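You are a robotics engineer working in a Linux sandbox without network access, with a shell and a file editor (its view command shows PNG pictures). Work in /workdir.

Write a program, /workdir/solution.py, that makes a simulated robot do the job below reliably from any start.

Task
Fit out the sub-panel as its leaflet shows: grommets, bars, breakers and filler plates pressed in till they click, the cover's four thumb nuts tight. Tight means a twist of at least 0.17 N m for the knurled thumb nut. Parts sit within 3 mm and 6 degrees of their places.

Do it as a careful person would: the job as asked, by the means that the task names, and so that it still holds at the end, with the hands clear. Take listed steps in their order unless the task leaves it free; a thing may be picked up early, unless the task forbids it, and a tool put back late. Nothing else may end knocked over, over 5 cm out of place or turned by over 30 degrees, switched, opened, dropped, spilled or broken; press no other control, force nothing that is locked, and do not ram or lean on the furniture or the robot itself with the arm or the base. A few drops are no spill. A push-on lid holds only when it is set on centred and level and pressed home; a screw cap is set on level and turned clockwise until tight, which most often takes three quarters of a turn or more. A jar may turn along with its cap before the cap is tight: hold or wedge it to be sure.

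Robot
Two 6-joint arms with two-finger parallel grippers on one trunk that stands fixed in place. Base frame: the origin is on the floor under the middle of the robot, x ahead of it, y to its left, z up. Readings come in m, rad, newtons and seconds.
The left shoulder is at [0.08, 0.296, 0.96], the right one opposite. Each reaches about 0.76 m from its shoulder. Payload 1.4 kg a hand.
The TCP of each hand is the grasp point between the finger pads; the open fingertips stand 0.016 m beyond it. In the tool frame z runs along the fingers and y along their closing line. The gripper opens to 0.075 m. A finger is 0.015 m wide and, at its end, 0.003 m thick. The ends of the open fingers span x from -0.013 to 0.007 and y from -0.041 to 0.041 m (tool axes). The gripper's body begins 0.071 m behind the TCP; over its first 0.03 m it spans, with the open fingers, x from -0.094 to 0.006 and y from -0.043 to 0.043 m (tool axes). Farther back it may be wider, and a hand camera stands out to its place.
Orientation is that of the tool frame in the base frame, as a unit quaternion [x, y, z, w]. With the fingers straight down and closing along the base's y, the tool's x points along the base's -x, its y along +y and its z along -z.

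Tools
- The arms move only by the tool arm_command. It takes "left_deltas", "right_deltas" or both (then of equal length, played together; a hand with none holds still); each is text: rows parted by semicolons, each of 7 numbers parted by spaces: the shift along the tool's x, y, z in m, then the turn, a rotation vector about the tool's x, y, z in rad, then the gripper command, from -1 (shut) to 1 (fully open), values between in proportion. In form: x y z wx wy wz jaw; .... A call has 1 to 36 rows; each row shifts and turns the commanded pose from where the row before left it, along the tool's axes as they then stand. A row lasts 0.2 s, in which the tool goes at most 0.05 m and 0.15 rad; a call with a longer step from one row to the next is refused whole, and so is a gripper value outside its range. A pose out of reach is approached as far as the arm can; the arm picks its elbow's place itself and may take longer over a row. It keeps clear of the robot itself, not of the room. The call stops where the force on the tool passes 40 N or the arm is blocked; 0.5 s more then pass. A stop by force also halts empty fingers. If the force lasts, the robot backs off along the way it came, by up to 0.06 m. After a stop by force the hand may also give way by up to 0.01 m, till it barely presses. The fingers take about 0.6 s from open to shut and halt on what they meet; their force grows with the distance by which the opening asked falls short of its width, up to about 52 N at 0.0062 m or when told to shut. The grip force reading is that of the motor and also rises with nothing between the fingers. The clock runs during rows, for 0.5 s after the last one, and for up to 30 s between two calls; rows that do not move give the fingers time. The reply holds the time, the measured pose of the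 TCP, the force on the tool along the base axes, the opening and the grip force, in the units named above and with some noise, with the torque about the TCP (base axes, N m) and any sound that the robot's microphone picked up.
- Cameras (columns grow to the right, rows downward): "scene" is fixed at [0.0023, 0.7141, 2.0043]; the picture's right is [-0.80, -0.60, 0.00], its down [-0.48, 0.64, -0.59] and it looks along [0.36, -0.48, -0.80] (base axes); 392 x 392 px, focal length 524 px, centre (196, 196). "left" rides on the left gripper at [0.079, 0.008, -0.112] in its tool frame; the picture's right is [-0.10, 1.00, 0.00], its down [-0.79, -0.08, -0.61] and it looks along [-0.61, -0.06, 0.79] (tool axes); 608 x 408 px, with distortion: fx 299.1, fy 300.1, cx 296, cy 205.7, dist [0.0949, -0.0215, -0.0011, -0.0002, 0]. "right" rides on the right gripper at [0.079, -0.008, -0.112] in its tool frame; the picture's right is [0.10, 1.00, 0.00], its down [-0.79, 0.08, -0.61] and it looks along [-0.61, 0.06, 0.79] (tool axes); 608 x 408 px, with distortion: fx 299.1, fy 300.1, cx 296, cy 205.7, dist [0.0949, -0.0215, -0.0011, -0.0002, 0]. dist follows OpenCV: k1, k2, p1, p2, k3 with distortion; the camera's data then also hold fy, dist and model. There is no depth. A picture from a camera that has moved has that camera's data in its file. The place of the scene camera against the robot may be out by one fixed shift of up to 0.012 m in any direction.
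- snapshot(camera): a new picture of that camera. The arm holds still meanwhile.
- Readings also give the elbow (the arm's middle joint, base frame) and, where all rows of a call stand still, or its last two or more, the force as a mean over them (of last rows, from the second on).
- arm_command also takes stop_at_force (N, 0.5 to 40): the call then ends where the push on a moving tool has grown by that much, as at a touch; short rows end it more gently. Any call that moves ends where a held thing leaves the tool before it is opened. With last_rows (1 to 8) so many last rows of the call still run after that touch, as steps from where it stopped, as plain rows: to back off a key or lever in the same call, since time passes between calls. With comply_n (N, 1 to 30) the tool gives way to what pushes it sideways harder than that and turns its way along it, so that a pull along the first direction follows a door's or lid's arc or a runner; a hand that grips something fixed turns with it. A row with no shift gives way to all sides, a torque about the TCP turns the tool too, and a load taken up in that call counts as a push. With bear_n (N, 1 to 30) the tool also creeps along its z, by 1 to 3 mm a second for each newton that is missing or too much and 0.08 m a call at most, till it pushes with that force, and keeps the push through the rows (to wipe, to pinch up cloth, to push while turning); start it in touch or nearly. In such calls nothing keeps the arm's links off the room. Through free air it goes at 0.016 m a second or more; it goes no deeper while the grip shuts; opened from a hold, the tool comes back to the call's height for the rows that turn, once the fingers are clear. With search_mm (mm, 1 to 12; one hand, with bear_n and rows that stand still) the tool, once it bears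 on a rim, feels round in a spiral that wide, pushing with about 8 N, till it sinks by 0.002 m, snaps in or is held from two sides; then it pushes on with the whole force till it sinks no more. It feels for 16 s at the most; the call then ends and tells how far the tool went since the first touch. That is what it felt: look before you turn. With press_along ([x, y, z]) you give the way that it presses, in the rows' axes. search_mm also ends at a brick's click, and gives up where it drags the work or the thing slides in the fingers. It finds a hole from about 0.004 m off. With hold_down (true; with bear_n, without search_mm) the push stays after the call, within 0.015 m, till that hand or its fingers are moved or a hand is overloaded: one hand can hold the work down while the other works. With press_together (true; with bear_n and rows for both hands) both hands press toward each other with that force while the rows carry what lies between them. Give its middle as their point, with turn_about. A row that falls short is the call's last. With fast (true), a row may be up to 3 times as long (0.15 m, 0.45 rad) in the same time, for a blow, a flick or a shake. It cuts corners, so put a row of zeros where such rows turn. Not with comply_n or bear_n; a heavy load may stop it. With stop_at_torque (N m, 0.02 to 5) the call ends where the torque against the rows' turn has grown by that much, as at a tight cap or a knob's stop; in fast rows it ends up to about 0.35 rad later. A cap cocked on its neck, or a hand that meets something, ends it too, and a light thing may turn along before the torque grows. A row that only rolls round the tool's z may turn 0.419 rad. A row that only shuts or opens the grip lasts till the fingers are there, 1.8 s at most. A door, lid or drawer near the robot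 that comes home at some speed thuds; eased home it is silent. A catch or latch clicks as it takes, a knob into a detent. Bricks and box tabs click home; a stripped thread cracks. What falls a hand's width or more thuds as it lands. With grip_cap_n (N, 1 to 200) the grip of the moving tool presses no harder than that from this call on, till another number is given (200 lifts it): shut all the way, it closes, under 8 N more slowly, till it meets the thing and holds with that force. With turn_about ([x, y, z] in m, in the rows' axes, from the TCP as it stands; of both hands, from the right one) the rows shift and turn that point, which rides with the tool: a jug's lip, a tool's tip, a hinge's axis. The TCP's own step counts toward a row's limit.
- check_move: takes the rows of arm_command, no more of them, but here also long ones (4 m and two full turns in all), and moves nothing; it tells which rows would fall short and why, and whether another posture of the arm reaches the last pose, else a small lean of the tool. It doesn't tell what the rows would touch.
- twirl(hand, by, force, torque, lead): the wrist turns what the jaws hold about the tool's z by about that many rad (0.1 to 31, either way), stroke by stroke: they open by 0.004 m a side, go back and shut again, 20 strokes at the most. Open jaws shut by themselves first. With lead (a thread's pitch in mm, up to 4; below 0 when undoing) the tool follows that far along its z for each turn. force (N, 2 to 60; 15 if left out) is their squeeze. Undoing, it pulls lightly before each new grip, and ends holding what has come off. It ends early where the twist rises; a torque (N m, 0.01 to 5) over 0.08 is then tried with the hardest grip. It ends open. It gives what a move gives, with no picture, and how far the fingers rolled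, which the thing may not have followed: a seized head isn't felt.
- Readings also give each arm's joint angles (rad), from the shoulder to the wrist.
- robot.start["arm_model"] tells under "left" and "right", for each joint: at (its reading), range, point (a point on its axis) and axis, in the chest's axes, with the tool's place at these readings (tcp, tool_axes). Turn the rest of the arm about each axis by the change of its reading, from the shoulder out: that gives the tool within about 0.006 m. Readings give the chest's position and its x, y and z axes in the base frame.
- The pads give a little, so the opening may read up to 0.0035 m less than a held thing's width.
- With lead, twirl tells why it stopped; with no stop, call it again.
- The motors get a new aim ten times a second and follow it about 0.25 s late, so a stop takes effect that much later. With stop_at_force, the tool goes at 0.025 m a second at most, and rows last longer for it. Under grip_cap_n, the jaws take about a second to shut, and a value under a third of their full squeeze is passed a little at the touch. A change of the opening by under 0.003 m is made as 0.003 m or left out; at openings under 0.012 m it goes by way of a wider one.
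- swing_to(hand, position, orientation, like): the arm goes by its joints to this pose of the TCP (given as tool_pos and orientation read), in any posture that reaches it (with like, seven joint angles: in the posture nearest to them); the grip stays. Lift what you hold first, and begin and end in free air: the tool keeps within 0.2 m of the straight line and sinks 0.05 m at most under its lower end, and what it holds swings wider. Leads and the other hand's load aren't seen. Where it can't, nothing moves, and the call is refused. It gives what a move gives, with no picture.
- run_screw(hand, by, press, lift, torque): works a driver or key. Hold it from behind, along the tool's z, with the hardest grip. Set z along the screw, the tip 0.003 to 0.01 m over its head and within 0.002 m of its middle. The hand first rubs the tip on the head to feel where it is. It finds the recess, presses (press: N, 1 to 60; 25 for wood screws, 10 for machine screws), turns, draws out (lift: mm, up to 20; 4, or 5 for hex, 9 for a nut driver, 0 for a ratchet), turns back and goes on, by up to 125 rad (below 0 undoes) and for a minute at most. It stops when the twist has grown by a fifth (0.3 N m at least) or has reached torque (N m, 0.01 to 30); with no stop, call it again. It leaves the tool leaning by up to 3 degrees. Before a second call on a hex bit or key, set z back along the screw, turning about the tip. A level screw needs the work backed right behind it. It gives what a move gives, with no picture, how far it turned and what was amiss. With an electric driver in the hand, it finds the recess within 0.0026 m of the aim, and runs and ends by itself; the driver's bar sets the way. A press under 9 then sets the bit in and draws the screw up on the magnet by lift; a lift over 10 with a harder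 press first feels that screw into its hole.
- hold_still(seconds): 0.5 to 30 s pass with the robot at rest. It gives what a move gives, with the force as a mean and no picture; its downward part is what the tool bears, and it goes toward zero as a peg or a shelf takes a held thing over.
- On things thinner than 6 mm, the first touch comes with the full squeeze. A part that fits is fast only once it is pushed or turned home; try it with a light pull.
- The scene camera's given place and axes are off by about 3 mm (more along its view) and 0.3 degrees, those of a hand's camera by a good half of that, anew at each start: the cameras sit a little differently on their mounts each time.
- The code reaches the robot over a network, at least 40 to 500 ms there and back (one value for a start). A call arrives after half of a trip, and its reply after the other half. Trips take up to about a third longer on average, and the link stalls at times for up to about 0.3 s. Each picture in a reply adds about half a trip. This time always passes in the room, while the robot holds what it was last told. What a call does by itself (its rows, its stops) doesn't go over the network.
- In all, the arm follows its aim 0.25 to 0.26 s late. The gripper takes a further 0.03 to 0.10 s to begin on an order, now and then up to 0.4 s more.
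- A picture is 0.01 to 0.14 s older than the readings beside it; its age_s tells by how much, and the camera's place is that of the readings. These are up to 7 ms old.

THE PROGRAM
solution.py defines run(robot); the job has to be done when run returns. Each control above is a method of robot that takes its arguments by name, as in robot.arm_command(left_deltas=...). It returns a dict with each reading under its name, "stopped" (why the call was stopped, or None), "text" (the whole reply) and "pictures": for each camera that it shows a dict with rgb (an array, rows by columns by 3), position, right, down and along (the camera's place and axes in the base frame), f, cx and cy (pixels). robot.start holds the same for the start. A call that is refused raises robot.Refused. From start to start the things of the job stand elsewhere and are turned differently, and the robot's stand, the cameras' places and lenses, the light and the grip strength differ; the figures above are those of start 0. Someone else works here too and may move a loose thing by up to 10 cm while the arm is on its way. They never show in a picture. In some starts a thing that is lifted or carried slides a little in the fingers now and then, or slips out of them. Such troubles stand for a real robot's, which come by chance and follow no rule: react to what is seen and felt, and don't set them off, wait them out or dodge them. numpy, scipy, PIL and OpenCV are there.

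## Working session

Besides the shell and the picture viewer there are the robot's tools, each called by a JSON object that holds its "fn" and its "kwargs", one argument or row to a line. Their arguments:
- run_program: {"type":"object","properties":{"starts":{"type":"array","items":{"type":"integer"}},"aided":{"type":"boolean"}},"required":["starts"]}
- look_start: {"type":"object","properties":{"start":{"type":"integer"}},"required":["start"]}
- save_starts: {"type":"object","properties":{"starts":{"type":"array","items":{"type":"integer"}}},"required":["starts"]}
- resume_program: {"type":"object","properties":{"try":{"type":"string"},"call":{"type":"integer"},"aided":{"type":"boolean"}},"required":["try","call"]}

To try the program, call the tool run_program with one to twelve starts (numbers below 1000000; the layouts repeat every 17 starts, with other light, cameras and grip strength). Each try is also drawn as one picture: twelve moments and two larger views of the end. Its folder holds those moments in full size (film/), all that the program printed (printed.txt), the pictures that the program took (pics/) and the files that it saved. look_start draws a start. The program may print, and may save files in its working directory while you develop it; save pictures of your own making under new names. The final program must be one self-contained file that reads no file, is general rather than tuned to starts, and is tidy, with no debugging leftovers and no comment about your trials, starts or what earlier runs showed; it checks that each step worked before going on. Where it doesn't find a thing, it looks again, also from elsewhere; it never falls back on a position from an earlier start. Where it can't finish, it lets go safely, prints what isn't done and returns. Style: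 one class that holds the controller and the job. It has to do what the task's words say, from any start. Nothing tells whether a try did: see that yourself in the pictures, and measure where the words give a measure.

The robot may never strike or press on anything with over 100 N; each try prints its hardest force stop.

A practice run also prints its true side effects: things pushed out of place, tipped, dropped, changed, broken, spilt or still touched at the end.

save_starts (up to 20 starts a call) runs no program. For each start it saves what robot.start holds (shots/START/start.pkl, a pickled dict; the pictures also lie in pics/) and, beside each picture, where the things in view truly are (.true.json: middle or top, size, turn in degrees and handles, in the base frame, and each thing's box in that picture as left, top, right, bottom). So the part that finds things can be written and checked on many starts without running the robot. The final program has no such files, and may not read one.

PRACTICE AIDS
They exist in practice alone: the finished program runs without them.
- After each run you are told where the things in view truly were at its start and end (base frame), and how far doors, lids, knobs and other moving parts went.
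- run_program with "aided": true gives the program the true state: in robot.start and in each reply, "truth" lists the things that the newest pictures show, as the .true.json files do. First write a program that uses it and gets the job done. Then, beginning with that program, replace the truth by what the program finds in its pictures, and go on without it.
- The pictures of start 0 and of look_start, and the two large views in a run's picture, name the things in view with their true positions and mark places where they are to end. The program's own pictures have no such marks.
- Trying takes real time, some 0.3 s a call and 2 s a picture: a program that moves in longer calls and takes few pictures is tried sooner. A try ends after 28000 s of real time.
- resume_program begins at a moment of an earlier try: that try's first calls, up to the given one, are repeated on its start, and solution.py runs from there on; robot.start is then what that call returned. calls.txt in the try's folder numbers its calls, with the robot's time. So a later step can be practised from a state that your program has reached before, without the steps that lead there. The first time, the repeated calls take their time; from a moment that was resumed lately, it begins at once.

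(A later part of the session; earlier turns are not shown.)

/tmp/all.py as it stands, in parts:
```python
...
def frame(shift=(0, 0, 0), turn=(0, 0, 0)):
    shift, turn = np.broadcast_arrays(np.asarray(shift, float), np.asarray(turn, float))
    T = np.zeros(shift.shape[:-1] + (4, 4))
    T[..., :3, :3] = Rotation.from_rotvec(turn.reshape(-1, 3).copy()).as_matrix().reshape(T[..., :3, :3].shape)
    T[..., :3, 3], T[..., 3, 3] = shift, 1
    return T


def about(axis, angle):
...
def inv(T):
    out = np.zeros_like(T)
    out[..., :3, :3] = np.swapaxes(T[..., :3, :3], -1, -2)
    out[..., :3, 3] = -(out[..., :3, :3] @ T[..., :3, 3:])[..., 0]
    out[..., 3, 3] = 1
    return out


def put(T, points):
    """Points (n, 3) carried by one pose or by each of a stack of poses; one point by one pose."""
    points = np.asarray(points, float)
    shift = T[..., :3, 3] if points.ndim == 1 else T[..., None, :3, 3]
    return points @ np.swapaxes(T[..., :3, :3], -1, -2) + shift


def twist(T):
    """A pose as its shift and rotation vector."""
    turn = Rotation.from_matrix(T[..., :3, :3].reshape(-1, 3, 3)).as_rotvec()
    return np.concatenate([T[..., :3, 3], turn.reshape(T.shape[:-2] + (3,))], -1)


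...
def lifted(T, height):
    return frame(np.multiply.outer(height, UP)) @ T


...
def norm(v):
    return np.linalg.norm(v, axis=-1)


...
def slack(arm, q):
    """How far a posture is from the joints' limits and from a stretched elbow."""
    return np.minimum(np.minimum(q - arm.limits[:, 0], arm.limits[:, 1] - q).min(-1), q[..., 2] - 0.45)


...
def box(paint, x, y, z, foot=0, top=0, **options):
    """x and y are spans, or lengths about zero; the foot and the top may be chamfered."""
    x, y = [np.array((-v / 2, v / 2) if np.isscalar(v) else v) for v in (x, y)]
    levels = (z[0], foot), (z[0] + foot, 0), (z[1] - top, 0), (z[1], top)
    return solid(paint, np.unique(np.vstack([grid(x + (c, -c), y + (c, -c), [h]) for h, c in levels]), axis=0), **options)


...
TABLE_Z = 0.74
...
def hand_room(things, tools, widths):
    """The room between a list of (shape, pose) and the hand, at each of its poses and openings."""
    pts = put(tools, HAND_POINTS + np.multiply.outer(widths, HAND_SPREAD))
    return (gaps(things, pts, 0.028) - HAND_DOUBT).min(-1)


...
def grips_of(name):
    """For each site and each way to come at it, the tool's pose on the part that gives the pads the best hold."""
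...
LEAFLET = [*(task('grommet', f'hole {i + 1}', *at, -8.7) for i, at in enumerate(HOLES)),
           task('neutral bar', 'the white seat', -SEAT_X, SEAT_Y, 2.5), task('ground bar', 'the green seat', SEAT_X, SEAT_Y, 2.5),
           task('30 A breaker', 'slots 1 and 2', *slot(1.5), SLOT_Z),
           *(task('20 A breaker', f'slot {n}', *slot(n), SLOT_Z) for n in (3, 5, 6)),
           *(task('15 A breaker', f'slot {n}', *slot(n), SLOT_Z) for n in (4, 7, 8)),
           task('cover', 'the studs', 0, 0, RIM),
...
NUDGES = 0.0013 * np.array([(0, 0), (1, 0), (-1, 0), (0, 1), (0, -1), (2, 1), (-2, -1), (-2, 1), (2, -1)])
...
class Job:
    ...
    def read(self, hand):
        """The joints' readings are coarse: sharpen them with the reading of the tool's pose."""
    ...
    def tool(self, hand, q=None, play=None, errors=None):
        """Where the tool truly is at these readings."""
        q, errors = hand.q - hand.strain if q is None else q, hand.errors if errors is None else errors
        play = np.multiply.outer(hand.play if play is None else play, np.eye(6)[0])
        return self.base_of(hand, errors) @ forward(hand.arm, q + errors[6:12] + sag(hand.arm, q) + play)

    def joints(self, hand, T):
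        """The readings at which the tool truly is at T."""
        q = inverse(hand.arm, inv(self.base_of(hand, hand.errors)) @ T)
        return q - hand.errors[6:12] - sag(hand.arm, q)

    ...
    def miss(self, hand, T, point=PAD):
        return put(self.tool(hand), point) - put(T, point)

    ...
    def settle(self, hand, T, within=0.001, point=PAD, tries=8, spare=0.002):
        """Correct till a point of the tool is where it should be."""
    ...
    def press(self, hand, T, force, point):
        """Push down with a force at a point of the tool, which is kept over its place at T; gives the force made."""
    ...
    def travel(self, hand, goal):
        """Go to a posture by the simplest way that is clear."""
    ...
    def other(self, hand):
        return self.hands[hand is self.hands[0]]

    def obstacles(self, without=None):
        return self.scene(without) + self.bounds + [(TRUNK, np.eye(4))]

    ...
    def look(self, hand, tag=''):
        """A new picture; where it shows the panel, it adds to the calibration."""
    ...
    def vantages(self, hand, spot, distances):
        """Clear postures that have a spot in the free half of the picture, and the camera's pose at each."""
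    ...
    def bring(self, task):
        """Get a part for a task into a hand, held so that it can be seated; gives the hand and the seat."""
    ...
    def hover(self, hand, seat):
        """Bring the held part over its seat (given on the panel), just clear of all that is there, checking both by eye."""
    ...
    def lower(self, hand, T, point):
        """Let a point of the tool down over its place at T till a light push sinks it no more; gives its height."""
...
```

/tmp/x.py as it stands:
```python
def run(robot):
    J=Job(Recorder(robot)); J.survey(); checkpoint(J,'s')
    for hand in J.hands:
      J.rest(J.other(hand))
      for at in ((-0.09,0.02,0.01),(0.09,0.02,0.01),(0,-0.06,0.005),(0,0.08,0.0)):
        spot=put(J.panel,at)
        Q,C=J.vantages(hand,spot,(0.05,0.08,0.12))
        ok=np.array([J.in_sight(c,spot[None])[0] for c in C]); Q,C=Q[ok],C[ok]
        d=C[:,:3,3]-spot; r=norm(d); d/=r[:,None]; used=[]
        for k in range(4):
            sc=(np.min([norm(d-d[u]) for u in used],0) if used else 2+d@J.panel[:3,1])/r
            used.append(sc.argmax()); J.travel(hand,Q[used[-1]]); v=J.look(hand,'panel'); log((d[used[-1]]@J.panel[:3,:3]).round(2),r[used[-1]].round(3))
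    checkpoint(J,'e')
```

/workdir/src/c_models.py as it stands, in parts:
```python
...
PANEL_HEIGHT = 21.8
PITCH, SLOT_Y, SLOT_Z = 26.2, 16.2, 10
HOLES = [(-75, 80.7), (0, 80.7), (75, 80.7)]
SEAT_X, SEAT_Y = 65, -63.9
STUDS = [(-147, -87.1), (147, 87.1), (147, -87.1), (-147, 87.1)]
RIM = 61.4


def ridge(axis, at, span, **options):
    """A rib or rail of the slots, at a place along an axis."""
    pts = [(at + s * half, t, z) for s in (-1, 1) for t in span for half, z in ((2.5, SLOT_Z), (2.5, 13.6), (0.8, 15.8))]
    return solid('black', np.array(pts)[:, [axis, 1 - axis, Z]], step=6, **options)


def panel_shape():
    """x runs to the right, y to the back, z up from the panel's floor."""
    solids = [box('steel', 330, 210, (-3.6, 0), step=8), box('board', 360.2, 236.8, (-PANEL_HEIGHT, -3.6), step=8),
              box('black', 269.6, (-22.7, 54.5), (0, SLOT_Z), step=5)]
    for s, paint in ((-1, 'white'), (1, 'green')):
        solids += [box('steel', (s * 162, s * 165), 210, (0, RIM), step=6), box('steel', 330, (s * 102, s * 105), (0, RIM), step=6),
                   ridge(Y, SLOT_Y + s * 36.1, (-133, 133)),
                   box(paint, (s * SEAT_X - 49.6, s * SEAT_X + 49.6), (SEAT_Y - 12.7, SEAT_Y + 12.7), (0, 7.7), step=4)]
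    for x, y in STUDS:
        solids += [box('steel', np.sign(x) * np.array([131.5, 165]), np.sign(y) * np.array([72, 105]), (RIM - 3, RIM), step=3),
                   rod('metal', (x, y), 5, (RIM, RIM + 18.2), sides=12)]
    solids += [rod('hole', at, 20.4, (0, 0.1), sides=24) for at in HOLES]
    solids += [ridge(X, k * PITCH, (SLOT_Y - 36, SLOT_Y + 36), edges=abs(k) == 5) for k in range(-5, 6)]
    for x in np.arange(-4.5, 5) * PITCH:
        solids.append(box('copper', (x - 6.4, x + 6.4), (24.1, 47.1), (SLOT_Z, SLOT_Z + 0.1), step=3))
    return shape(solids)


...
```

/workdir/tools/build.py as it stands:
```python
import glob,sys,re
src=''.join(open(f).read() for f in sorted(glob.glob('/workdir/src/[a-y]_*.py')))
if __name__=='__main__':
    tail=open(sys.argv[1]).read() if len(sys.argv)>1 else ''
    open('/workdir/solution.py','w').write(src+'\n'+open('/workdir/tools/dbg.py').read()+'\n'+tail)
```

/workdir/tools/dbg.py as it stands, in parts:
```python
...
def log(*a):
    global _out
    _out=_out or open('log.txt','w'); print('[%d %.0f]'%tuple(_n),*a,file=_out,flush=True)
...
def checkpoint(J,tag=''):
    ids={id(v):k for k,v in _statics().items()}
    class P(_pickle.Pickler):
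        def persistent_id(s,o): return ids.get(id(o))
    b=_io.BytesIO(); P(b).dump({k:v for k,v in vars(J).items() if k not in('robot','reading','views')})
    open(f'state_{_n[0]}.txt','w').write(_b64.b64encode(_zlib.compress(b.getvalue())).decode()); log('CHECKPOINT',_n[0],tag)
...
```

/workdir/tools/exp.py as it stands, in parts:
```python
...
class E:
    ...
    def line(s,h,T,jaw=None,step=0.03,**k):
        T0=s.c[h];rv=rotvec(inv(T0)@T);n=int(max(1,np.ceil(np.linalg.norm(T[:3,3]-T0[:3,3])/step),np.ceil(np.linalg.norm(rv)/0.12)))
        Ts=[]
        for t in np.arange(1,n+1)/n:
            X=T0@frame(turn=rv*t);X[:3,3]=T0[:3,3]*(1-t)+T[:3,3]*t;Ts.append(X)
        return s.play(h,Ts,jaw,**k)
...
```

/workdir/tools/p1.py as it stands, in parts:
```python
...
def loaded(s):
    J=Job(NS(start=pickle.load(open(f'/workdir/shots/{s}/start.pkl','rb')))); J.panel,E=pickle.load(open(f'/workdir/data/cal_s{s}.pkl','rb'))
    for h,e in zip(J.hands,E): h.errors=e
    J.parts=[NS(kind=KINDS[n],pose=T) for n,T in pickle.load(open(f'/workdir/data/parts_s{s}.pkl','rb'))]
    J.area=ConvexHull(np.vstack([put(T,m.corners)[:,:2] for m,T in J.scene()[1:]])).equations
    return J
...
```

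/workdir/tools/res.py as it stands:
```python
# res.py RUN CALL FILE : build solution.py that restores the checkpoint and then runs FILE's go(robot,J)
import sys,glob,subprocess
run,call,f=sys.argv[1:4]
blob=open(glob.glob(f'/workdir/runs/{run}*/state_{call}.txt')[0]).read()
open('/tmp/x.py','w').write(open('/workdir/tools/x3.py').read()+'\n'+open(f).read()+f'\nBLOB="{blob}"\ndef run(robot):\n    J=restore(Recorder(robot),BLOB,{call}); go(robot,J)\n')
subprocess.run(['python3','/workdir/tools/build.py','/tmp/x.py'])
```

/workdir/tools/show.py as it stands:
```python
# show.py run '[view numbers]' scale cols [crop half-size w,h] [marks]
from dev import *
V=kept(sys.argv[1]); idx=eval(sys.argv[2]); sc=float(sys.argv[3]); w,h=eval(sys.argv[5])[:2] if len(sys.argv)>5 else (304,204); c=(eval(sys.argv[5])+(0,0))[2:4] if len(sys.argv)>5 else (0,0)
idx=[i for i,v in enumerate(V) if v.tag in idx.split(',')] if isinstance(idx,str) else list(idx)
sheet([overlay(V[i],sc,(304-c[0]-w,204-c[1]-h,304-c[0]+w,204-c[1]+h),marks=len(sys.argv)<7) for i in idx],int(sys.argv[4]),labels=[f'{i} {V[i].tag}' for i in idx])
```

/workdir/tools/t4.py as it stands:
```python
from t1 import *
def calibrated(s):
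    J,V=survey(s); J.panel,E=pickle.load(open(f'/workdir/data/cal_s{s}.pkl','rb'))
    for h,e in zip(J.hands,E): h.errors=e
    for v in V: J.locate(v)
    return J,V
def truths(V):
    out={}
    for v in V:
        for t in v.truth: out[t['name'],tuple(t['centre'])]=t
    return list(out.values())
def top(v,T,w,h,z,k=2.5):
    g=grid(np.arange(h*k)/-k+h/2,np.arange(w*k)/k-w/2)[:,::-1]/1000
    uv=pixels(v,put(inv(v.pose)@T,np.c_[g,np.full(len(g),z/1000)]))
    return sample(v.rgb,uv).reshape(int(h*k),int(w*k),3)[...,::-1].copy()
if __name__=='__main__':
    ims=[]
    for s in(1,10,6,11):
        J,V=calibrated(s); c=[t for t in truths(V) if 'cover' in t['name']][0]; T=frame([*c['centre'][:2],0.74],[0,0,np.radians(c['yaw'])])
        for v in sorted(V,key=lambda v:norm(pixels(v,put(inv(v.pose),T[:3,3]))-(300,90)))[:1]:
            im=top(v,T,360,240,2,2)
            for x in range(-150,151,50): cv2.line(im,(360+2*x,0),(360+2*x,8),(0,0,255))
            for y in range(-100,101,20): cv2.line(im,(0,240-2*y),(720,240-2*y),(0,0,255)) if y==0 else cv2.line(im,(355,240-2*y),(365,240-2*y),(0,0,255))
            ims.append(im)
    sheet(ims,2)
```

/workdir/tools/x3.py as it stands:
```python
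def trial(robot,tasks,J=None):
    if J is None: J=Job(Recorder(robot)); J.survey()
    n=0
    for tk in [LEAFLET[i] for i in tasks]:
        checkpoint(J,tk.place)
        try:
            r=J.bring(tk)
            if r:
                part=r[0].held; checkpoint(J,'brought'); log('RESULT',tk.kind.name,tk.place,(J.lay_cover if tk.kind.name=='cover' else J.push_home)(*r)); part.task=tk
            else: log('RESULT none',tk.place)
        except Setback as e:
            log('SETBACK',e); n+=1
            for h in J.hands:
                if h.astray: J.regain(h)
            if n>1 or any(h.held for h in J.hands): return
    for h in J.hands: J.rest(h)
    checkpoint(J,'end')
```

View /tmp/m.png

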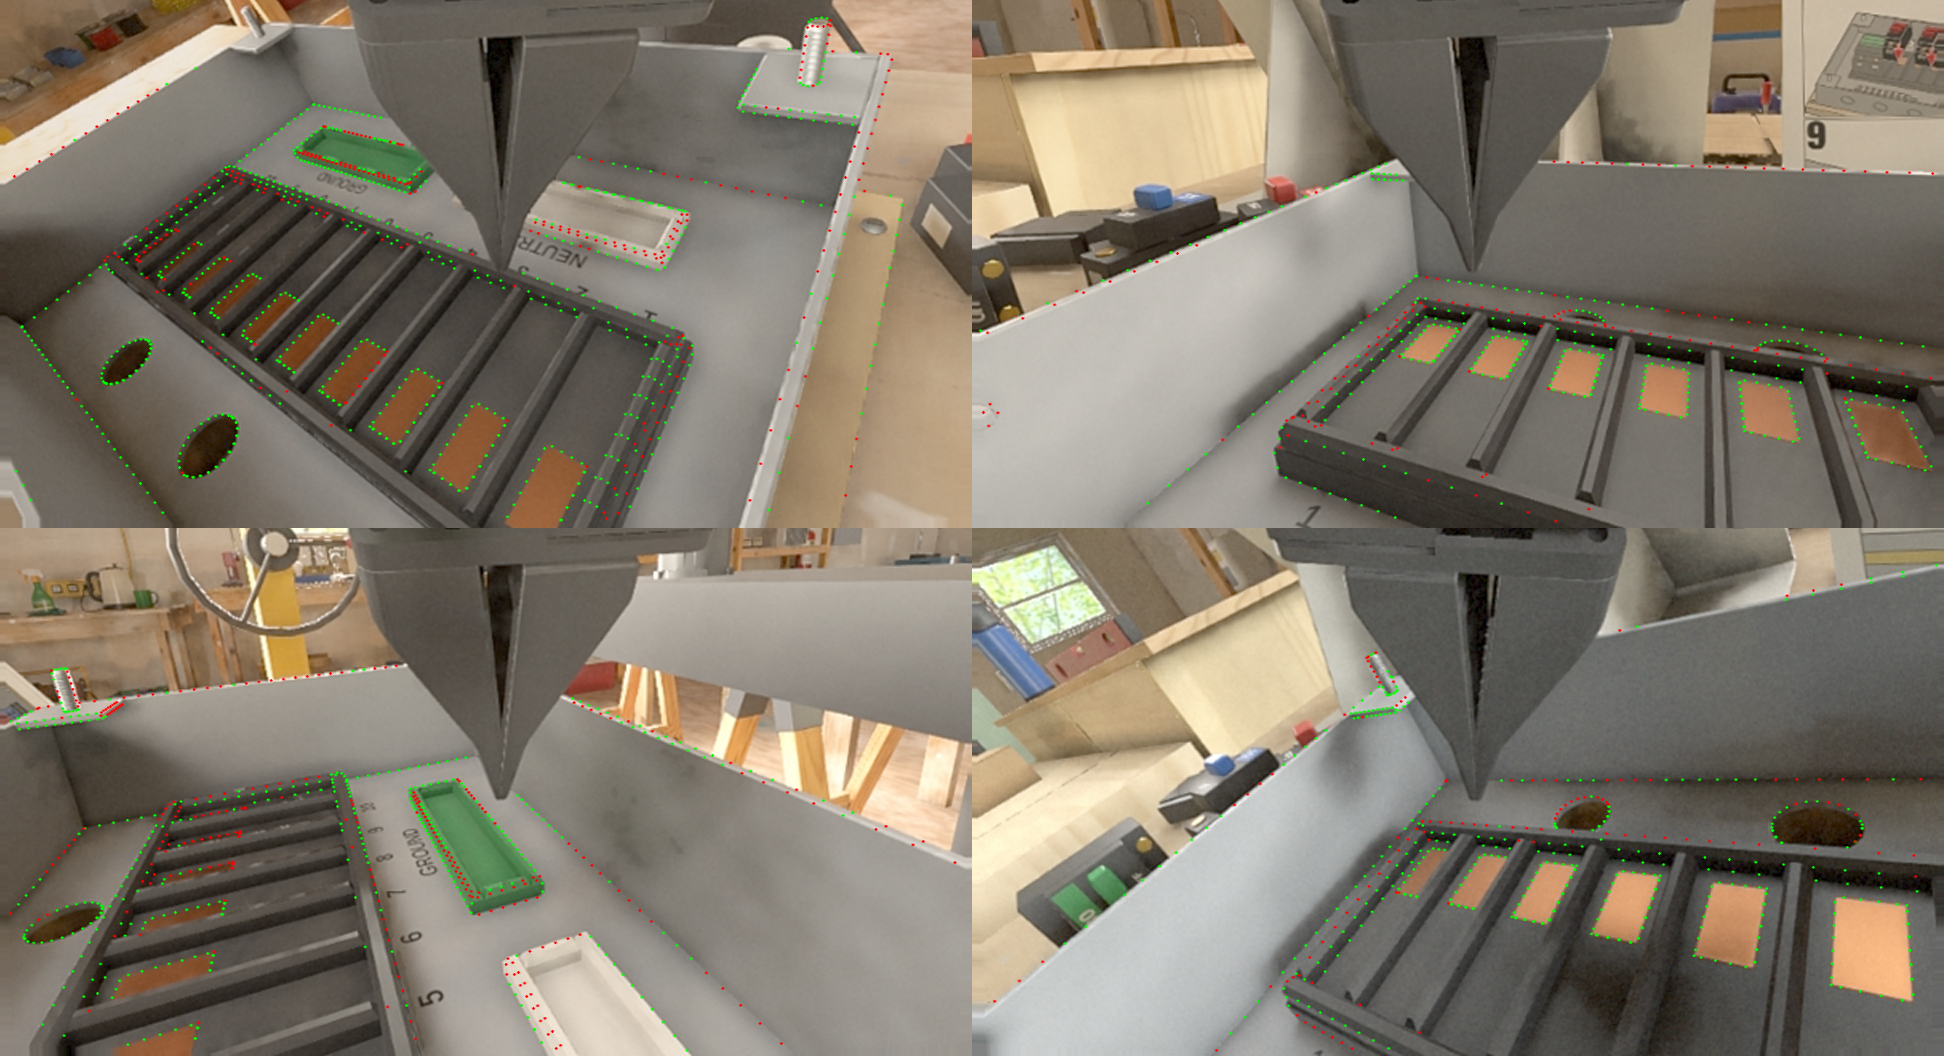

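```bash
cd /workdir; python3 - <<'E'
s=open('src/c_models.py').read()
for a,b in (("PITCH, SLOT_Y, SLOT_Z = 26.2, 16.2, 10","PITCH, SLOT_Y, SLOT_Z = 26.2, 17.9, 10.1"),("[(-75, 80.7), (0, 80.7), (75, 80.7)]","[(-75, 81), (0, 81), (75, 81)]"),("65, -63.9","65, -64.1"),
 ("[(-147, -87.1), (147, 87.1), (147, -87.1), (-147, 87.1)]","[(-147.2, -87.3), (147.2, 87.3), (147.2, -87.3), (-147.2, 87.3)]"),("RIM = 61.4","RIM = 61.6"),
 ("def ridge(axis, at, span,","def ridge(axis, at, width, span,"),("((2.5, SLOT_Z), (2.5, 13.6), (0.8, 15.8))","((width / 2, SLOT_Z), (width / 2, 14.5), (0.9, 15.9))"),
 ("(-3.6, 0), step=8), box('board', 360.2, 236.8, (-PANEL_HEIGHT, -3.6)","(-3.2, 0), step=8), box('board', 360, 236, (-PANEL_HEIGHT, -3.2)"),("269.6, (-22.7, 54.5)","271.2, (-22.4, 58.4)"),
 ("(s * 162, s * 165)","(s * 162.4, s * 165)"),("(s * 102, s * 105)","(s * 102.4, s * 105)"),("ridge(Y, SLOT_Y + s * 36.1, (","ridge(Y, SLOT_Y + s * 36.6, 6.2, ("),
 ("(s * SEAT_X - 49.6, s * SEAT_X + 49.6), (SEAT_Y - 12.7, SEAT_Y + 12.7), (0, 7.7),","(s * SEAT_X - 50, s * SEAT_X + 50), (SEAT_Y - 12.9, SEAT_Y + 12.9), (0, 7.6), top=0.9,"),
 ("[131.5, 165]","[132, 165]"),("(RIM - 3, RIM)","(RIM - 2.4, RIM)"),("at, 20.4,","at, 21.6,"),("ridge(X, k * PITCH, (SLOT_Y - 36, SLOT_Y + 36)","ridge(X, k * PITCH, 5.4, (SLOT_Y - 36, SLOT_Y + 36)"),("(x - 6.4, x + 6.4), (24.1, 47.1)","(x - 6.2, x + 6.2), (24.7, 47.2)")):
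    assert a in s,a; s=s.replace(a,b)
open('src/c_models.py','w').write(s)
E
grep -h "down\|press\|relaxed\|RESULT\|held" runs/023_start6/log.txt runs/023_start10/log.txt | cut -d']' -f2- | tr -s ' ' | sed 's/\[ /[/g; s/ \]/]/g' | cut -c1-170 | head -75
```

```text
 view 1 held
 held 0.57 132 [2.6 -0.1 -0.4 0.7 -4.8 5.2]
 held 0.82 310 [0.8 -0. -0.8 -0.7 28.8 6.6]
 held 0.64 309 [0.5 0.1 -0.7 -1.5 3.3 3.6]
 held 0.64 308 [0.2 -0. -0.1 0.4 1. 1.]
 down 11 -1.9 1.9 5.3 | -1.2 1.2 3.1 | -1.0 2.4 0.7 | -0.8 2.4 -0.2 | -1.1 2.5 -0.6 | -1.4 2.2 -0.5 | -1.0 2.6 -0.8 | *-0.4 2.1 -0.7 | *-0.4 2.1 -0.6 |
 press 5 False [-0.6 2.5 0.] [0.4 0. 0.1] F [1. 1.2 5.5] False
 press 9 False [-1.5 2.5 0.9] [0.4 0.2 0.1] F [0.9 -0.2 8.6] False
 press 13 False [-1.4 3.2 1.3] [0.5 0.1 -0.] F [-0.3 -0.1 13.1] False
 press 17 False [-1. 3.2 1.9] [0.6 0.1 -0.] F [-1.7 -1.8 16.2] False
 press 21 True [0. 4.4 -1.] [2.2 1.3 0.] F [1.3 2. 25.1] True
 relaxed [-1.4 4.9 -2.9] [2.1 1.4 -0.1] F [-1.6 -1.3 1.4] True
 RESULT 30 A breaker slots 1 and 2 True
 view 8 held
 held 0.64 183 [1. -0.3 -0.7 3.5 19.3 -8.5]
 held 0.58 186 [0.5 -0.2 -1.1 2.8 4.6 -5.]
 held 0.59 183 [0.2 -0.1 -0.4 0.8 0.4 0.1]
 down 12 -0.3 -0.6 64.1 | -0.2 -0.7 59.8 | -0.2 0.8 55.6 | -0.1 0.4 54.9 | -0.6 1.1 54.3 | 0.0 1.6 54.6 | -0.0 1.4 54.7 | *-0.0 1.4 54.6 | *-0.1 1.6 54.6 |
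 relaxed [-0.3 0.8 54.9] [0.2 0.3 -0.] F [2. -1.8 -0.6] False
 held 0.60 180 [0.1 0. -0.1 -0.7 -4.9 3.]
 down 6 -0.8 0.3 57.4 | -1.5 -1.2 54.4 | -0.4 0.4 54.0 | -0.7 0.6 53.9 | *-0.9 0.3 54.1 | *-0.8 0.5 54.6 |
 relaxed [0.2 0.2 54.5] [0.2 0.3 -0.] F [0. 0.5 -2.3] False
 held 0.60 182 [0.1 0. -0.3 0.3 -0.1 1.6]
 down 8 -0.3 -0.2 59.2 | 0.2 0.5 57.1 | -0.1 -0.7 54.9 | -0.1 0.1 53.9 | 0.3 -0.3 53.9 | 0.3 -0.3 53.7 | *0.0 -0.2 54.1 | *0.5 -0.4 54.0 |
 relaxed [-1.4 -0.2 54.1] [0.1 0.2 -0.1] F [-0.8 1.2 -0.9] False
 held 0.61 184 [0.1 0. -0.2 -0. -2. 1.5]
 down 40 1.3 2.0 5.5 | 1.3 2.2 2.8 | 2.0 2.4 3.2 | 1.5 2.9 1.9 | 0.6 1.2 -0.4 | 0.9 1.7 -0.8 | 0.7 2.3 -1.4 | *0.9 2.0 -1.1 | *0.6 2.3 -0.8 |
 press 5 False [0.9 4. -0.7] [0.2 -0.1 -0.3] F [0.1 -0.2 4.5] False
 press 9 False [1.3 4.5 -0.] [0.3 -0.1 -0.2] F [1.1 0.3 8.7] False
 press 13 False [1.2 4.5 0.7] [0.2 -0. -0.2] F [0.3 0.1 12.] False
 press 17 False [0.9 4.3 0.6] [0.2 -0. -0.2] F [0. -1.1 17.5] False
 press 21 True [-1.1 4.3 -6.5] [2.7 -1.1 -0.1] F [0.1 0.2 25.6] True
 relaxed [0.5 6.7 -3.2] [3.1 -1.4 0.2] F [-4. 2.4 0.8] True
 RESULT 20 A breaker slot 3 True
 view 16 held
 held 0.65 325 [-1. 0.1 0.8 1.2 5.6 -1.2]
 held 0.47 273 [2.6 -0.1 -1.3 1.1 43.5 2.6]
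 held 0.63 392 [-0.5 0.1 0.1 1.4 8.9 1.4]
 held 0.62 405 [-0.1 -0. -0. -1.2 3.4 2.1]
 held 0.61 408 [0. 0. -0.1 -6.1 23. 1.7]
 down 10 1.2 1.1 17.5 | 0.4 0.1 16.2 | 0.3 0.3 14.7 | -0.2 0.3 13.8 | -0.9 0.1 13.1 | -1.0 0.2 13.2 | -1.0 0.1 13.0 | *-1.0 0.1 13.3 | *-1.0 0.6 13.6 |
 down 16 -1.0 -1.0 3.7 | -1.3 -1.2 3.0 | -1.5 -1.3 2.8 | -1.3 -0.9 2.2 | -1.1 -0.8 1.8 | -1.0 -0.9 1.5 | -1.0 -0.9 1.5 | *-1.1 -0.8 1.8 | *-1.1 -0.4 1.4 |
 RESULT cover the studs True
 view 29 held
 held 0.40 99 [-1.1 -0.3 -0.2 1. 2.5 -2.2]
 held 0.70 100 [1.5 -0.3 -2.7 2. 14.2 -2.3]
 held 0.64 99 [0.5 -0.1 -1. -0. 5.9 -1.3]
 down 7 1.1 -0.7 10.6 | 2.2 0.1 10.5 | 1.7 -0.2 4.5 | 1.6 -0.2 4.4 | 3.1 1.1 4.2 | *0.8 -1.3 4.6 | *0.9 -1.0 4.6 |
 press 5 False [1.3 -0.9 4.6] [-0. -0.3 -0.1] F [-2.5 3.8 5.6] False
 press 9 False [2.1 -0.8 5.4] [-0.2 -0.2 -0.3] F [-2.1 1.9 9.7] False
 press 13 False [1.7 -0.2 3.6] [-0. -0.2 -0.1] F [-1.6 2.5 14.] False
 press 17 True [2. 0.4 -1.] [1.4 -2. -0.2] F [1.6 -0.5 19.2] False
 view 1 held
 held 0.63 180 [2.9 0.2 -1. 0.9 11.6 0.6]
 held 0.51 294 [1.1 0.1 1.1 -1.2 22.5 7.5]
 held 0.58 289 [1.3 -0. -0.5 -1.6 3.7 1.8]
 held 0.54 290 [-0.3 -0. 0.8 -1. 21.3 0.8]
 down 10 -1.0 0.5 7.8 | -0.9 0.4 7.9 | -1.7 0.8 4.0 | -0.8 2.3 3.9 | -1.3 1.1 0.9 | -1.1 2.0 1.2 | -1.1 2.0 1.0 | *-1.1 0.9 1.4 | *-1.3 1.2 1.5 |
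 press 5 False [-1.7 1.7 1.7] [0.6 -0. 0.1] F [-1.5 0.4 4.1] False
 press 9 False [-2.1 2.1 1.7] [0.7 0.2 -0.2] F [-1.9 -2.3 6.2] False
 press 13 True [-1.6 2.7 0.9] [2. 1.2 0.1] F [0.5 1.6 16.1] False
 press 17 True [-1.1 5.8 -1.1] [5. 1.6 -0.] F [0.1 4.3 18.2] True
 relaxed [-0.2 6.7 0.1] [5.4 1.4 -0.4] F [-1.9 -1.5 1.] True
 RESULT 30 A breaker slots 1 and 2 True
 view 8 held
 held 0.60 165 [0.3 0.1 0.5 -0.3 -17.1 4.]
 held 0.62 161 [-0. -0.2 1.9 1.9 -1.5 1.9]
 held 0.61 185 [-2.1 -0.4 -1.3 1.8 28.7 -5.6]
 held 0.62 187 [0.3 0.2 -1.7 -0.7 2.3 2.3]
 held 0.64 184 [0.1 0.1 -0.3 -0.1 -2.7 0.1]
 down 35 1.4 1.6 8.3 | 1.3 1.0 7.6 | 1.5 1.7 3.8 | 1.4 1.6 3.4 | -0.0 1.8 -0.8 | 0.6 2.1 -0.9 | 1.0 2.7 -1.4 | *1.1 1.4 -1.0 | *1.1 1.6 -1.1 |
 press 5 False [1.2 2. -0.8] [0.3 -0.1 0.] F [-1.1 1.3 4.3] False
 press 9 False [1.8 2.4 -0.7] [0.2 -0.2 -0.] F [-2.1 0.9 8.1] False
 press 13 False [1.4 2.7 0.] [0.3 -0.2 0.] F [3. -1.5 14.] False
 press 17 False [1.5 2.7 0.1] [0.4 -0.2 -0.2] F [1.4 -1.2 17.8] False
```

```bash
cd /workdir/tools; cat p1.py t5.py t10.py; ls ../data
```

```text
from t4 import *
def loaded(s):
    J=Job(NS(start=pickle.load(open(f'/workdir/shots/{s}/start.pkl','rb')))); J.panel,E=pickle.load(open(f'/workdir/data/cal_s{s}.pkl','rb'))
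    for h,e in zip(J.hands,E): h.errors=e
    J.parts=[NS(kind=KINDS[n],pose=T) for n,T in pickle.load(open(f'/workdir/data/parts_s{s}.pkl','rb'))]
    J.area=ConvexHull(np.vstack([put(T,m.corners)[:,:2] for m,T in J.scene()[1:]])).equations
    return J
if __name__=='__main__':
  for n in KINDS: t=time.time(); g=grips_of(n); print(n,len(g.tool),g.seats.sum(),'%.1f'%(time.time()-t),end='; ')
  print()
  for s in eval(sys.argv[1]):
    J=loaded(s); done=[]; line=[]; t=time.time()
    for tk in LEAFLET:
        c=[p for p in J.parts if p.kind is tk.kind and not any(p is d for d in done)]
        if not c: J.parts.append(NS(kind=tk.kind,pose=J.panel@tk.seat)); done.append(J.parts[-1]); line.append('--'); continue
        for depth in range(3):
            b=max([J.best_pick(p,tk,depth) for p in c],key=lambda b:b.value)
            if b.value>0.3*0.4**depth: break
        p=b.part if b.value else c[0]
        line.append('%s:%s'%(tk.kind.name[:3].strip(),'%s%d%s%02d'%(b.hand.name[0],depth,b.step.how[:3][-1],b.value*99) if b.value else 'FAIL(%.2f)'%max(J.ease(h,p.pose@spins(p.kind),grips_of(p.kind.name),J.obstacles(p)).max() for h in J.hands for p in c)))
        p.pose=J.panel@tk.seat; done.append(p)
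    print(s,'%.0fs'%(time.time()-t),*line,flush=True)
from t4 import *
NAMES={'panel cover':'cover','cable grommet':'grommet','thirty amp breaker':'30 A breaker','twenty amp breaker':'20 A breaker','fifteen amp breaker':'15 A breaker','knurled thumb nut':'thumb nut'}
def tkind(t): return KINDS[NAMES.get(t['name'],t['name'])]
if __name__=='__main__':
  items=[]
  for s in range(int(sys.argv[1]),17,2):
    J,V=calibrated(s); TR=truths(V)
    for v in V: v.suits=rate_paints(v); explain(v,[(TABLE,frame((0,0,TABLE_Z))),(PANEL,J.panel)])
    for t in TR:
        k=tkind(t); rests=[0] if t['tilt']<20 else range(1,len(k.rests))
        for i,v in enumerate(V):
            c=put(inv(v.pose),np.array(t['centre'])); uv=pixels(v,c)
            if c[2]<0.05 or norm(c)>0.5 or (uv<20).any() or (uv>v.size-20).any() or not v.valid[int(uv[1]),int(uv[0])]: continue
            yaws=np.radians(t['yaw']+np.array([0] if t['tilt']<20 else [0,90,180,270]))
            g=flat_poses(grid(t['centre'][0]+np.arange(-.018,.0181,.003),t['centre'][1]+np.arange(-.018,.0181,.003),yaws),TABLE_Z)
            P=np.concatenate([g@k.rests[r] for r in rests]); G,A=gains(v,k.dots,P); b=G.argmax()
            others=[(PANEL,inv(v.pose)@J.panel),(TABLE,inv(v.pose)@frame((0,0,TABLE_Z)))]
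            T=inv(v.pose)@P[b]
            f=fit(v,k.model,T,others,stiffness(0.006,(0.03,0.03,0.03)),reaches=(5,3,2,1.5))
            if f: items.append(NS(s=s,i=i,kind=k.name,T=f.T,score=f.score,count=f.count,gain=G[b],area=A[b],truth=t,world=v.pose@f.T,hand=v.hand.name,cam=v.pose,rest=rests[b//len(g)]))
  pickle.dump(items,open(f'/tmp/it{sys.argv[1]}.pkl','wb'))
from t5 import *
def compare(J,TR):
    A=np.array([put(p.pose,p.kind.middle) for p in J.parts]); B=np.array([t['centre'] for t in TR]); M=np.eye(2); o=np.zeros(2)
    for it in range(3):
        d=norm((A[:,None,:2]@M+o)-B[None,:,:2]); j=d.argmin(0); ok=d.min(0)<0.025/(1+it*0.6); a,b=A[j[ok],:2],B[ok,:2]
        u,_,vt=np.linalg.svd((a-a.mean(0)).T@(b-b.mean(0))); M=u@vt; o=b.mean(0)-a.mean(0)@M
    out=[];err=[]
    for t,jj,dd in zip(TR,j,d.min(0)):
        p=J.parts[jj]; tilt=np.degrees(np.arccos(p.pose[2,2].clip(-1,1))); k=tkind(t)
        dy=(np.degrees(twist(p.pose)[5])-t['yaw']+180/max(1,k.turns))%(360/max(1,k.turns))-180/max(1,k.turns) if t['tilt']<5 and k.turns else 0
        if dd>0.006 or p.kind is not k or abs(tilt-t['tilt'])>10 or abs(dy)>5: out.append(f"BAD {k.name} {t['centre']} tilt {t['tilt']} -> "+(f"{p.kind.name} d={dd*1000:.0f} tilt {tilt:.0f} dyaw {dy:.0f} sc {p.score:.2f}" if dd<0.02 else 'none'))
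        else: err.append(dd*1000)
    return out,err
if __name__=='__main__':
  for s in eval(sys.argv[1]):
    J,V=calibrated(s); t=time.time()
    for v in V: v.suits=rate_paints(v)
    J.find_parts(V); out,err=compare(J,truths(V))
    print(s,'%.0fs'%(time.time()-t),len(J.parts),'err %.1f %.1f'%(np.mean(err),np.max(err)),[k.name for k in KINDS.values() if J.missing(k)],*['%s %.2f/%.0f'%(f[0].name[-5:],min([p.score for p in J.parts if p.kind in f],default=0),min([p.merit for p in J.parts if p.kind in f],default=0)) for f in FAMILIES])
    for o in out[:4]: print('    ',o)
    pickle.dump([(p.kind.name,p.pose) for p in J.parts],open(f'/workdir/data/parts_s{s}.pkl','wb'))
body.pkl
cal1.pkl
cal2.pkl
cal_s0.pkl
cal_s1.pkl
cal_s10.pkl
cal_s11.pkl
cal_s12.pkl
cal_s13.pkl
cal_s14.pkl
cal_s15.pkl
cal_s16.pkl
cal_s2.pkl
cal_s3.pkl
cal_s4.pkl
cal_s5.pkl
cal_s6.pkl
cal_s7.pkl
cal_s8.pkl
cal_s9.pkl
parts_s0.pkl
parts_s1.pkl
parts_s10.pkl
parts_s11.pkl
parts_s12.pkl
parts_s13.pkl
parts_s14.pkl
parts_s15.pkl
parts_s16.pkl
parts_s2.pkl
parts_s3.pkl
parts_s4.pkl
parts_s5.pkl
parts_s6.pkl
parts_s7.pkl
parts_s8.pkl
parts_s9.pkl
s0
s1
s10
s11
s12
s13
s14
s15
s16
s2
s3
s4
s5
s6
s7
s8
s9
```

```bash
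cd /workdir/tools; cat > p2.py <<'E'
from p1 import *
g=grips_of('thumb nut'); print(np.degrees(np.arccos(-g.tool[:,2,2])).round()*np.sign(g.tool[:,0,2]*g.tool[:,0,0]+1e-9), g.worth.round(2), g.seats*1)
for s in range(17):
    J=loaded(s); J.panel[2,3]=TABLE_Z+PANEL_HEIGHT/1000; J.parts=[NS(kind=t.kind,pose=J.panel@t.seat) for t in LEAFLET[5:13]]; line=[]
    for tk in LEAFLET[13:17]:
        best=(0,)
        for h in J.hands:
            P=J.panel@tk.seat@about(Z,np.radians(np.arange(0,360,3))); tools=P[:,None]@g.tool; q=J.joints(h,tools); ok=slack(h.arm,q)>0.05
            i,k=np.nonzero(ok); ok[i,k]=hand_room(J.obstacles(),tools[i,k],np.full(len(i),0.034))>0.001
            k=ok.sum(0).argmax(); best=max(best,(ok[:,k].sum()*3,h.name[0],round(np.degrees(np.arccos(-g.tool[k,2,2]))),round(norm(P[0,:2,3]-h.arm.links[0,:2]),2)))
        line.append('%3d %s lean %2d r %.2f |'%best)
    print('%2d'%s,*line,'panel',J.panel[:2,3].round(2),round(np.degrees(twist(J.panel)[5])))
E
OMP_NUM_THREADS=1 python3 p2.py
```

```text
[ 180.  174.  168.  162.  156.  150.  144.  138.  132.  126.  120.  108.  102.   96.   90.  -84.  -78.  -72.  -66.  -60.  -54.  -48.  -42.  -36.  -30.  -24.  -18.  -12.   -6.    0.    6.   12.   18.
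   24.   30.   36.   42.   48.   54.   60.   72.   78.   84.   90.  -96. -102. -108. -114. -120. -126. -132. -138. -144. -150. -156. -162. -168. -174.] [1 1 1 1 1 1 1 1 1 1 1 1 1 1 1 1 1 1 1 1 1 1 1 1 1 1 1 1 1 1 1 1 1 1 1 1 1 1 1 1 1 1 1 1 1 1 1 1 1 1 1 1 1 1 1 1 1 1] [0 0 0 0 0 0 0 0 0 0 0 0 0 0 0 0 0 0 0 1 1 1 1 1 1 1 1 1 1 1 1 1 1 1 1 1 1 1 1 1 0 0 0 0 0 0 0 0 0 0 0 0 0 0 0 0 0 0]
 0 237 l lean  6 r 0.48 | 114 r lean 42 r 0.59 | 246 r lean  6 r 0.42 |  81 l lean 48 r 0.64 | panel [ 0.56 -0.09] -91
 1 237 l lean  6 r 0.49 |  99 r lean 42 r 0.60 | 246 r lean  6 r 0.43 |  69 l lean 48 r 0.65 | panel [ 0.58 -0.09] -91
 2 246 l lean  6 r 0.43 | 231 r lean 12 r 0.50 | 261 r lean 18 r 0.32 | 126 l lean 48 r 0.57 | panel [ 0.47 -0.13] -90
 3 246 r lean  6 r 0.43 | 204 r lean 12 r 0.51 | 258 r lean 18 r 0.33 | 126 r lean 42 r 0.57 | panel [ 0.48 -0.18] -90
 4 246 l lean  6 r 0.42 | 129 r lean 42 r 0.57 | 252 r lean 12 r 0.40 | 117 l lean 42 r 0.58 | panel [ 0.53 -0.03] -90
 5 234 r lean  6 r 0.48 | 147 r lean 42 r 0.54 | 255 r lean 18 r 0.37 | 102 l lean 48 r 0.62 | panel [ 0.52 -0.14] -90
 6 258 l lean 18 r 0.33 | 237 r lean  6 r 0.48 | 258 r lean 12 r 0.31 | 237 l lean  6 r 0.49 | panel [ 0.43 -0.02] -89
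 7 246 l lean  6 r 0.42 | 150 r lean 42 r 0.54 | 255 r lean 18 r 0.37 | 126 l lean 42 r 0.57 | panel [ 0.5  -0.07] -89
 8 252 l lean 12 r 0.37 | 171 r lean 24 r 0.52 | 258 r lean 18 r 0.35 | 159 l lean 42 r 0.53 | panel [ 0.47 -0.03] -89
 9 246 l lean  6 r 0.42 | 132 r lean 42 r 0.56 | 252 r lean 12 r 0.39 | 120 l lean 42 r 0.58 | panel [ 0.52 -0.03] -90
10 252 l lean 12 r 0.37 | 198 r lean 12 r 0.51 | 258 r lean 18 r 0.34 | 159 l lean 42 r 0.53 | panel [ 0.47 -0.03] -90
11 258 l lean 18 r 0.35 | 168 r lean 42 r 0.52 | 258 r lean 18 r 0.36 | 171 l lean 36 r 0.51 | panel [0.46 0.01] -91
12 246 l lean  6 r 0.43 | 207 r lean 12 r 0.50 | 261 r lean 18 r 0.33 | 126 l lean 48 r 0.57 | panel [ 0.48 -0.12] -89
13 246 l lean  6 r 0.40 | 204 r lean 12 r 0.51 | 258 r lean 18 r 0.34 | 138 l lean 42 r 0.56 | panel [ 0.48 -0.08] -90
14 243 r lean  0 r 0.38 | 249 r lean 12 r 0.39 | 261 r lean  6 r 0.22 | 234 l lean  6 r 0.48 | panel [ 0.36 -0.13] -90
15 261 l lean 18 r 0.31 | 237 r lean  6 r 0.48 | 258 r lean 18 r 0.33 | 240 l lean  0 r 0.47 | panel [0.42 0.02] -90
16 261 l lean 18 r 0.29 | 237 r lean  6 r 0.48 | 258 r lean 18 r 0.32 | 240 l lean  0 r 0.46 | panel [0.42 0.03] -89
```

```bash
cd /workdir; cat > /tmp/e2.py <<'E'
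def go(robot,J):
    self=J; tk=LEAFLET[13]
    hand,seat=J.bring(tk); part=hand.held
    checkpoint(J,'brought')
    self.hover(hand, seat)
    T, point = self.panel @ seat @ hand.grip.tool, inv(hand.grip.tool)[:3, 3]
    def st(t): log('  ', t, (self.panel[:3, :3].T @ self.miss(hand, T, point) * 1000).round(1), np.degrees(twist(inv(self.panel @ seat) @ self.tool(hand) @ inv(hand.grip.tool))[3:]).round(1), 'F', hand.force, hand.moment, ((hand.aim-hand.q)*1000).round(), J.reading.get('heard'))
    log('lean',np.degrees(np.arccos(-T[2,2])))
    o=J.other(hand); o.jaw=-1; spot=put(J.panel@tk.seat,(0,0,0.012)); Q,C=J.vantages(o,spot,(0.06,0.1,0.14)); d=C[:,:3,3]-spot
    k=np.argmin(d[:,2]/norm(d)+norm(d)+9*(d[:,2]<0.03)); J.travel(o,Q[k]); J.look(o,'side')
    for offset in NUDGES:
        aim = frame(self.panel[:3, :2] @ offset) @ T
        if offset.any(): self.settle(hand, lifted(aim, self.miss(hand, T, point)[Z] + 0.006), 0.0008, point)
        h=self.lower(hand,aim,point); st('lowered'); J.look(o,'side')
        if h<0.015: break
    checkpoint(J,'lowered')
    self.press(hand,aim,0,point); st('relaxed')
    for i in range(3):
        r=J.robot.twirl(hand=hand.name,by=6.28,force=12,lead=0.8); J.reading=r; J.read(hand); log(r['stopped'],[(k,v) for k,v in r.items() if not k.startswith(('left_','right_','chest','text'))]); st('twirl'); J.look(o,'side')
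    log(r['text'])
E
python3 tools/res.py 023_start6 308 /tmp/e2.py
```

```text
(no output)
```

{"fn": "resume_program", "kwargs": {
  "try": "023_start6",
  "call": 308
}}

```text
start 6: the program ran to its end; ended at 635 s after 38 calls; force stops 0; side effects: sp cover is still touched; sp nut3 is still touched; picture: runs/027_start6/film.png
truly, at the start (base frame, m): panel cover middle [0.368, -0.357, 0.751], turned 13.0 degrees; cable grommet middle [0.32, 0.493, 0.75], turned 137.0 degrees; cable grommet middle [0.289, -0.171, 0.75], turned 81.0 degrees; cable grommet middle [0.204, 0.077, 0.75], turned -67.0 degrees; neutral bar middle [0.323, 0.344, 0.748], turned 103.0 degrees; ground bar middle [0.421, 0.469, 0.748], turned 134.0 degrees; twenty amp breaker middle [0.506, 0.194, 0.777], turned -121.0 degrees; fifteen amp breaker middle [0.482, 0.257, 0.777], turned -95.0 degrees; fifteen amp breaker middle [0.527, 0.34, 0.752], turned -112.0 degrees; twenty amp breaker middle [0.529, 0.443, 0.752], turned -160.0 degrees; fifteen amp breaker middle [0.242, 0.015, 0.752], turned 56.0 degrees; twenty amp breaker middle [0.285, 0.192, 0.752], turned 32.0 degrees; thirty amp breaker middle [0.408, 0.349, 0.766], turned 82.0 degrees; knurled thumb nut middle [0.287, -0.036, 0.747], turned 99.0 degrees; knurled thumb nut middle [0.202, -0.048, 0.747], turned -14.0 degrees; knurled thumb nut middle [0.256, 0.101, 0.747], turned 64.0 degrees
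truly, at the end (base frame, m): panel cover middle [0.42, -0.031, 0.835], turned -90.0 degrees; cable grommet middle [0.32, 0.493, 0.75], turned 137.0 degrees; cable grommet middle [0.204, 0.077, 0.75], turned -67.0 degrees; neutral bar middle [0.323, 0.344, 0.748], turned 103.0 degrees; ground bar middle [0.421, 0.469, 0.748], turned 134.0 degrees; twenty amp breaker middle [0.438, 0.036, 0.81], turned -89.0 degrees; twenty amp breaker middle [0.529, 0.443, 0.752], turned -160.0 degrees; fifteen amp breaker middle [0.242, 0.015, 0.752], turned 56.0 degrees; twenty amp breaker middle [0.285, 0.192, 0.752], turned 32.0 degrees; thirty amp breaker middle [0.438, 0.075, 0.81], turned -90.0 degrees; knurled thumb nut middle [0.202, -0.048, 0.747], turned -14.0 degrees; knurled thumb nut middle [0.333, 0.117, 0.839], turned 33.0 degrees; filler plate middle [0.236, 0.312, 0.749], turned 29.0 degrees; carton leaflet middle [0.701, 0.21, 0.873], turned 90.0 degrees; sub-panel leaflet middle [0.682, -0.241, 0.873], turned -86.0 degrees
```

```bash
cd /workdir; W=400 tools/lg 027 'travel\|left_\|right_'; cd tools;  python3 show.py 027 '"side,hover"' 3 4 '(70,70,0,80)' x
```

```text
 pick thumb nut left depth 0 value 1.00 then seat [0.267 0.104 0.748]
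 view 0 pick
 recheck 0.71 76 [1.4 -2.2 0.3] [-0. 0. -0.]
 settle 3.3/-0 0.2/1 [0.2 0.1 0.7]
 settle 1.9/0 1.7/-0 0.9/-0 [0.8 -0.4 -0.4]
 closed 22.7 of 24.0 59.7
 view 1 held
 held 0.45 53 [0.8 -0.2 -0.2 -0.3 8.4 -0.]
 seat left depth 0 value 1.00
 CHECKPOINT 319 brought
 view 2 hover
 held 0.68 52 [0.4 -0.2 -0.7 -0.3 3.5 0.1]
 settle 1.6/19 0.9/2 [0.8 -0.2 1.7]
 view 3 hover
 held 0.71 53 [0.3 -0.1 -0.5 -0.1 4.6 0.1]
 settle 1.1/1 0.7/1 [0.7 0. 1.]
 lean 0.942948765902287
 view 4 side
 down 12 0.2 -0.2 15.5 | 0.9 0.8 14.5 | 0.8 0.9 9.7 | 1.3 1.0 6.9 | 1.4 0.9 5.5 | 1.5 1.1 5.4 | 1.5 1.1 5.5 | *1.2 0.5 5.8 | *1.5 0.9 5.9 |
 lowered [1.5 0.9 5.9] [0.5 -0.7 0.3] F [-0.1 0.5 3.6] [-0.04 -0.04 0.] [-2. 26. -1. 0. 5. 5.] None
 view 5 side
 CHECKPOINT 339 lowered
 relaxed [0.9 0.5 6.] [0.4 -0.5 0.2] F [1.1 -0.7 -1.] [0.04 0.01 0.07] [-1. 8. -11. 11. -5. 2.] None
 None [('stopped', None), ('time', 520.8), ('fingers rolled', 1.606), ('strokes', 3), ('pictures', {})]
 twirl [4.7 -2. -1.5] [0.3 0.3 -45.6] F [0.6 1. 1.] [-0.02 0.02 0.02] [45. 104. -185. 93. 5. -752.] None
 view 6 side
 the grip shut on nothing [('stopped', 'the grip shut on nothing'), ('time', 568.5), ('fingers rolled', 0.0), ('strokes', 0), ('pictures', {})]
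 twirl [3.2 -3.3 -8.3] [0.7 1.4 24.9] F [0.8 -1.2 4.1] [-0.01 0.1 -0.11] [-20. -76. 49. 8. 17. 418.] None
 view 7 side
 the grip shut on nothing [('stopped', 'the grip shut on nothing'), ('time', 634.4), ('fingers rolled', 1.152), ('strokes', 3), ('pictures', {})]
 twirl [-4.1 -2.1 -8.2] [1.2 -2.4 101.1] F [1.5 -1.3 3.2] [0.09 0.04 -0.14] [-196. -4. -53. 89. -12. 1573.] None
 view 8 side
 time: 634.4

, [0.0, 1.0, 0.0001], [0.0, -0.0001, 1.0]]
fingers rolled: 1.152
strokes: 3
stopped: the grip shut on nothing
```

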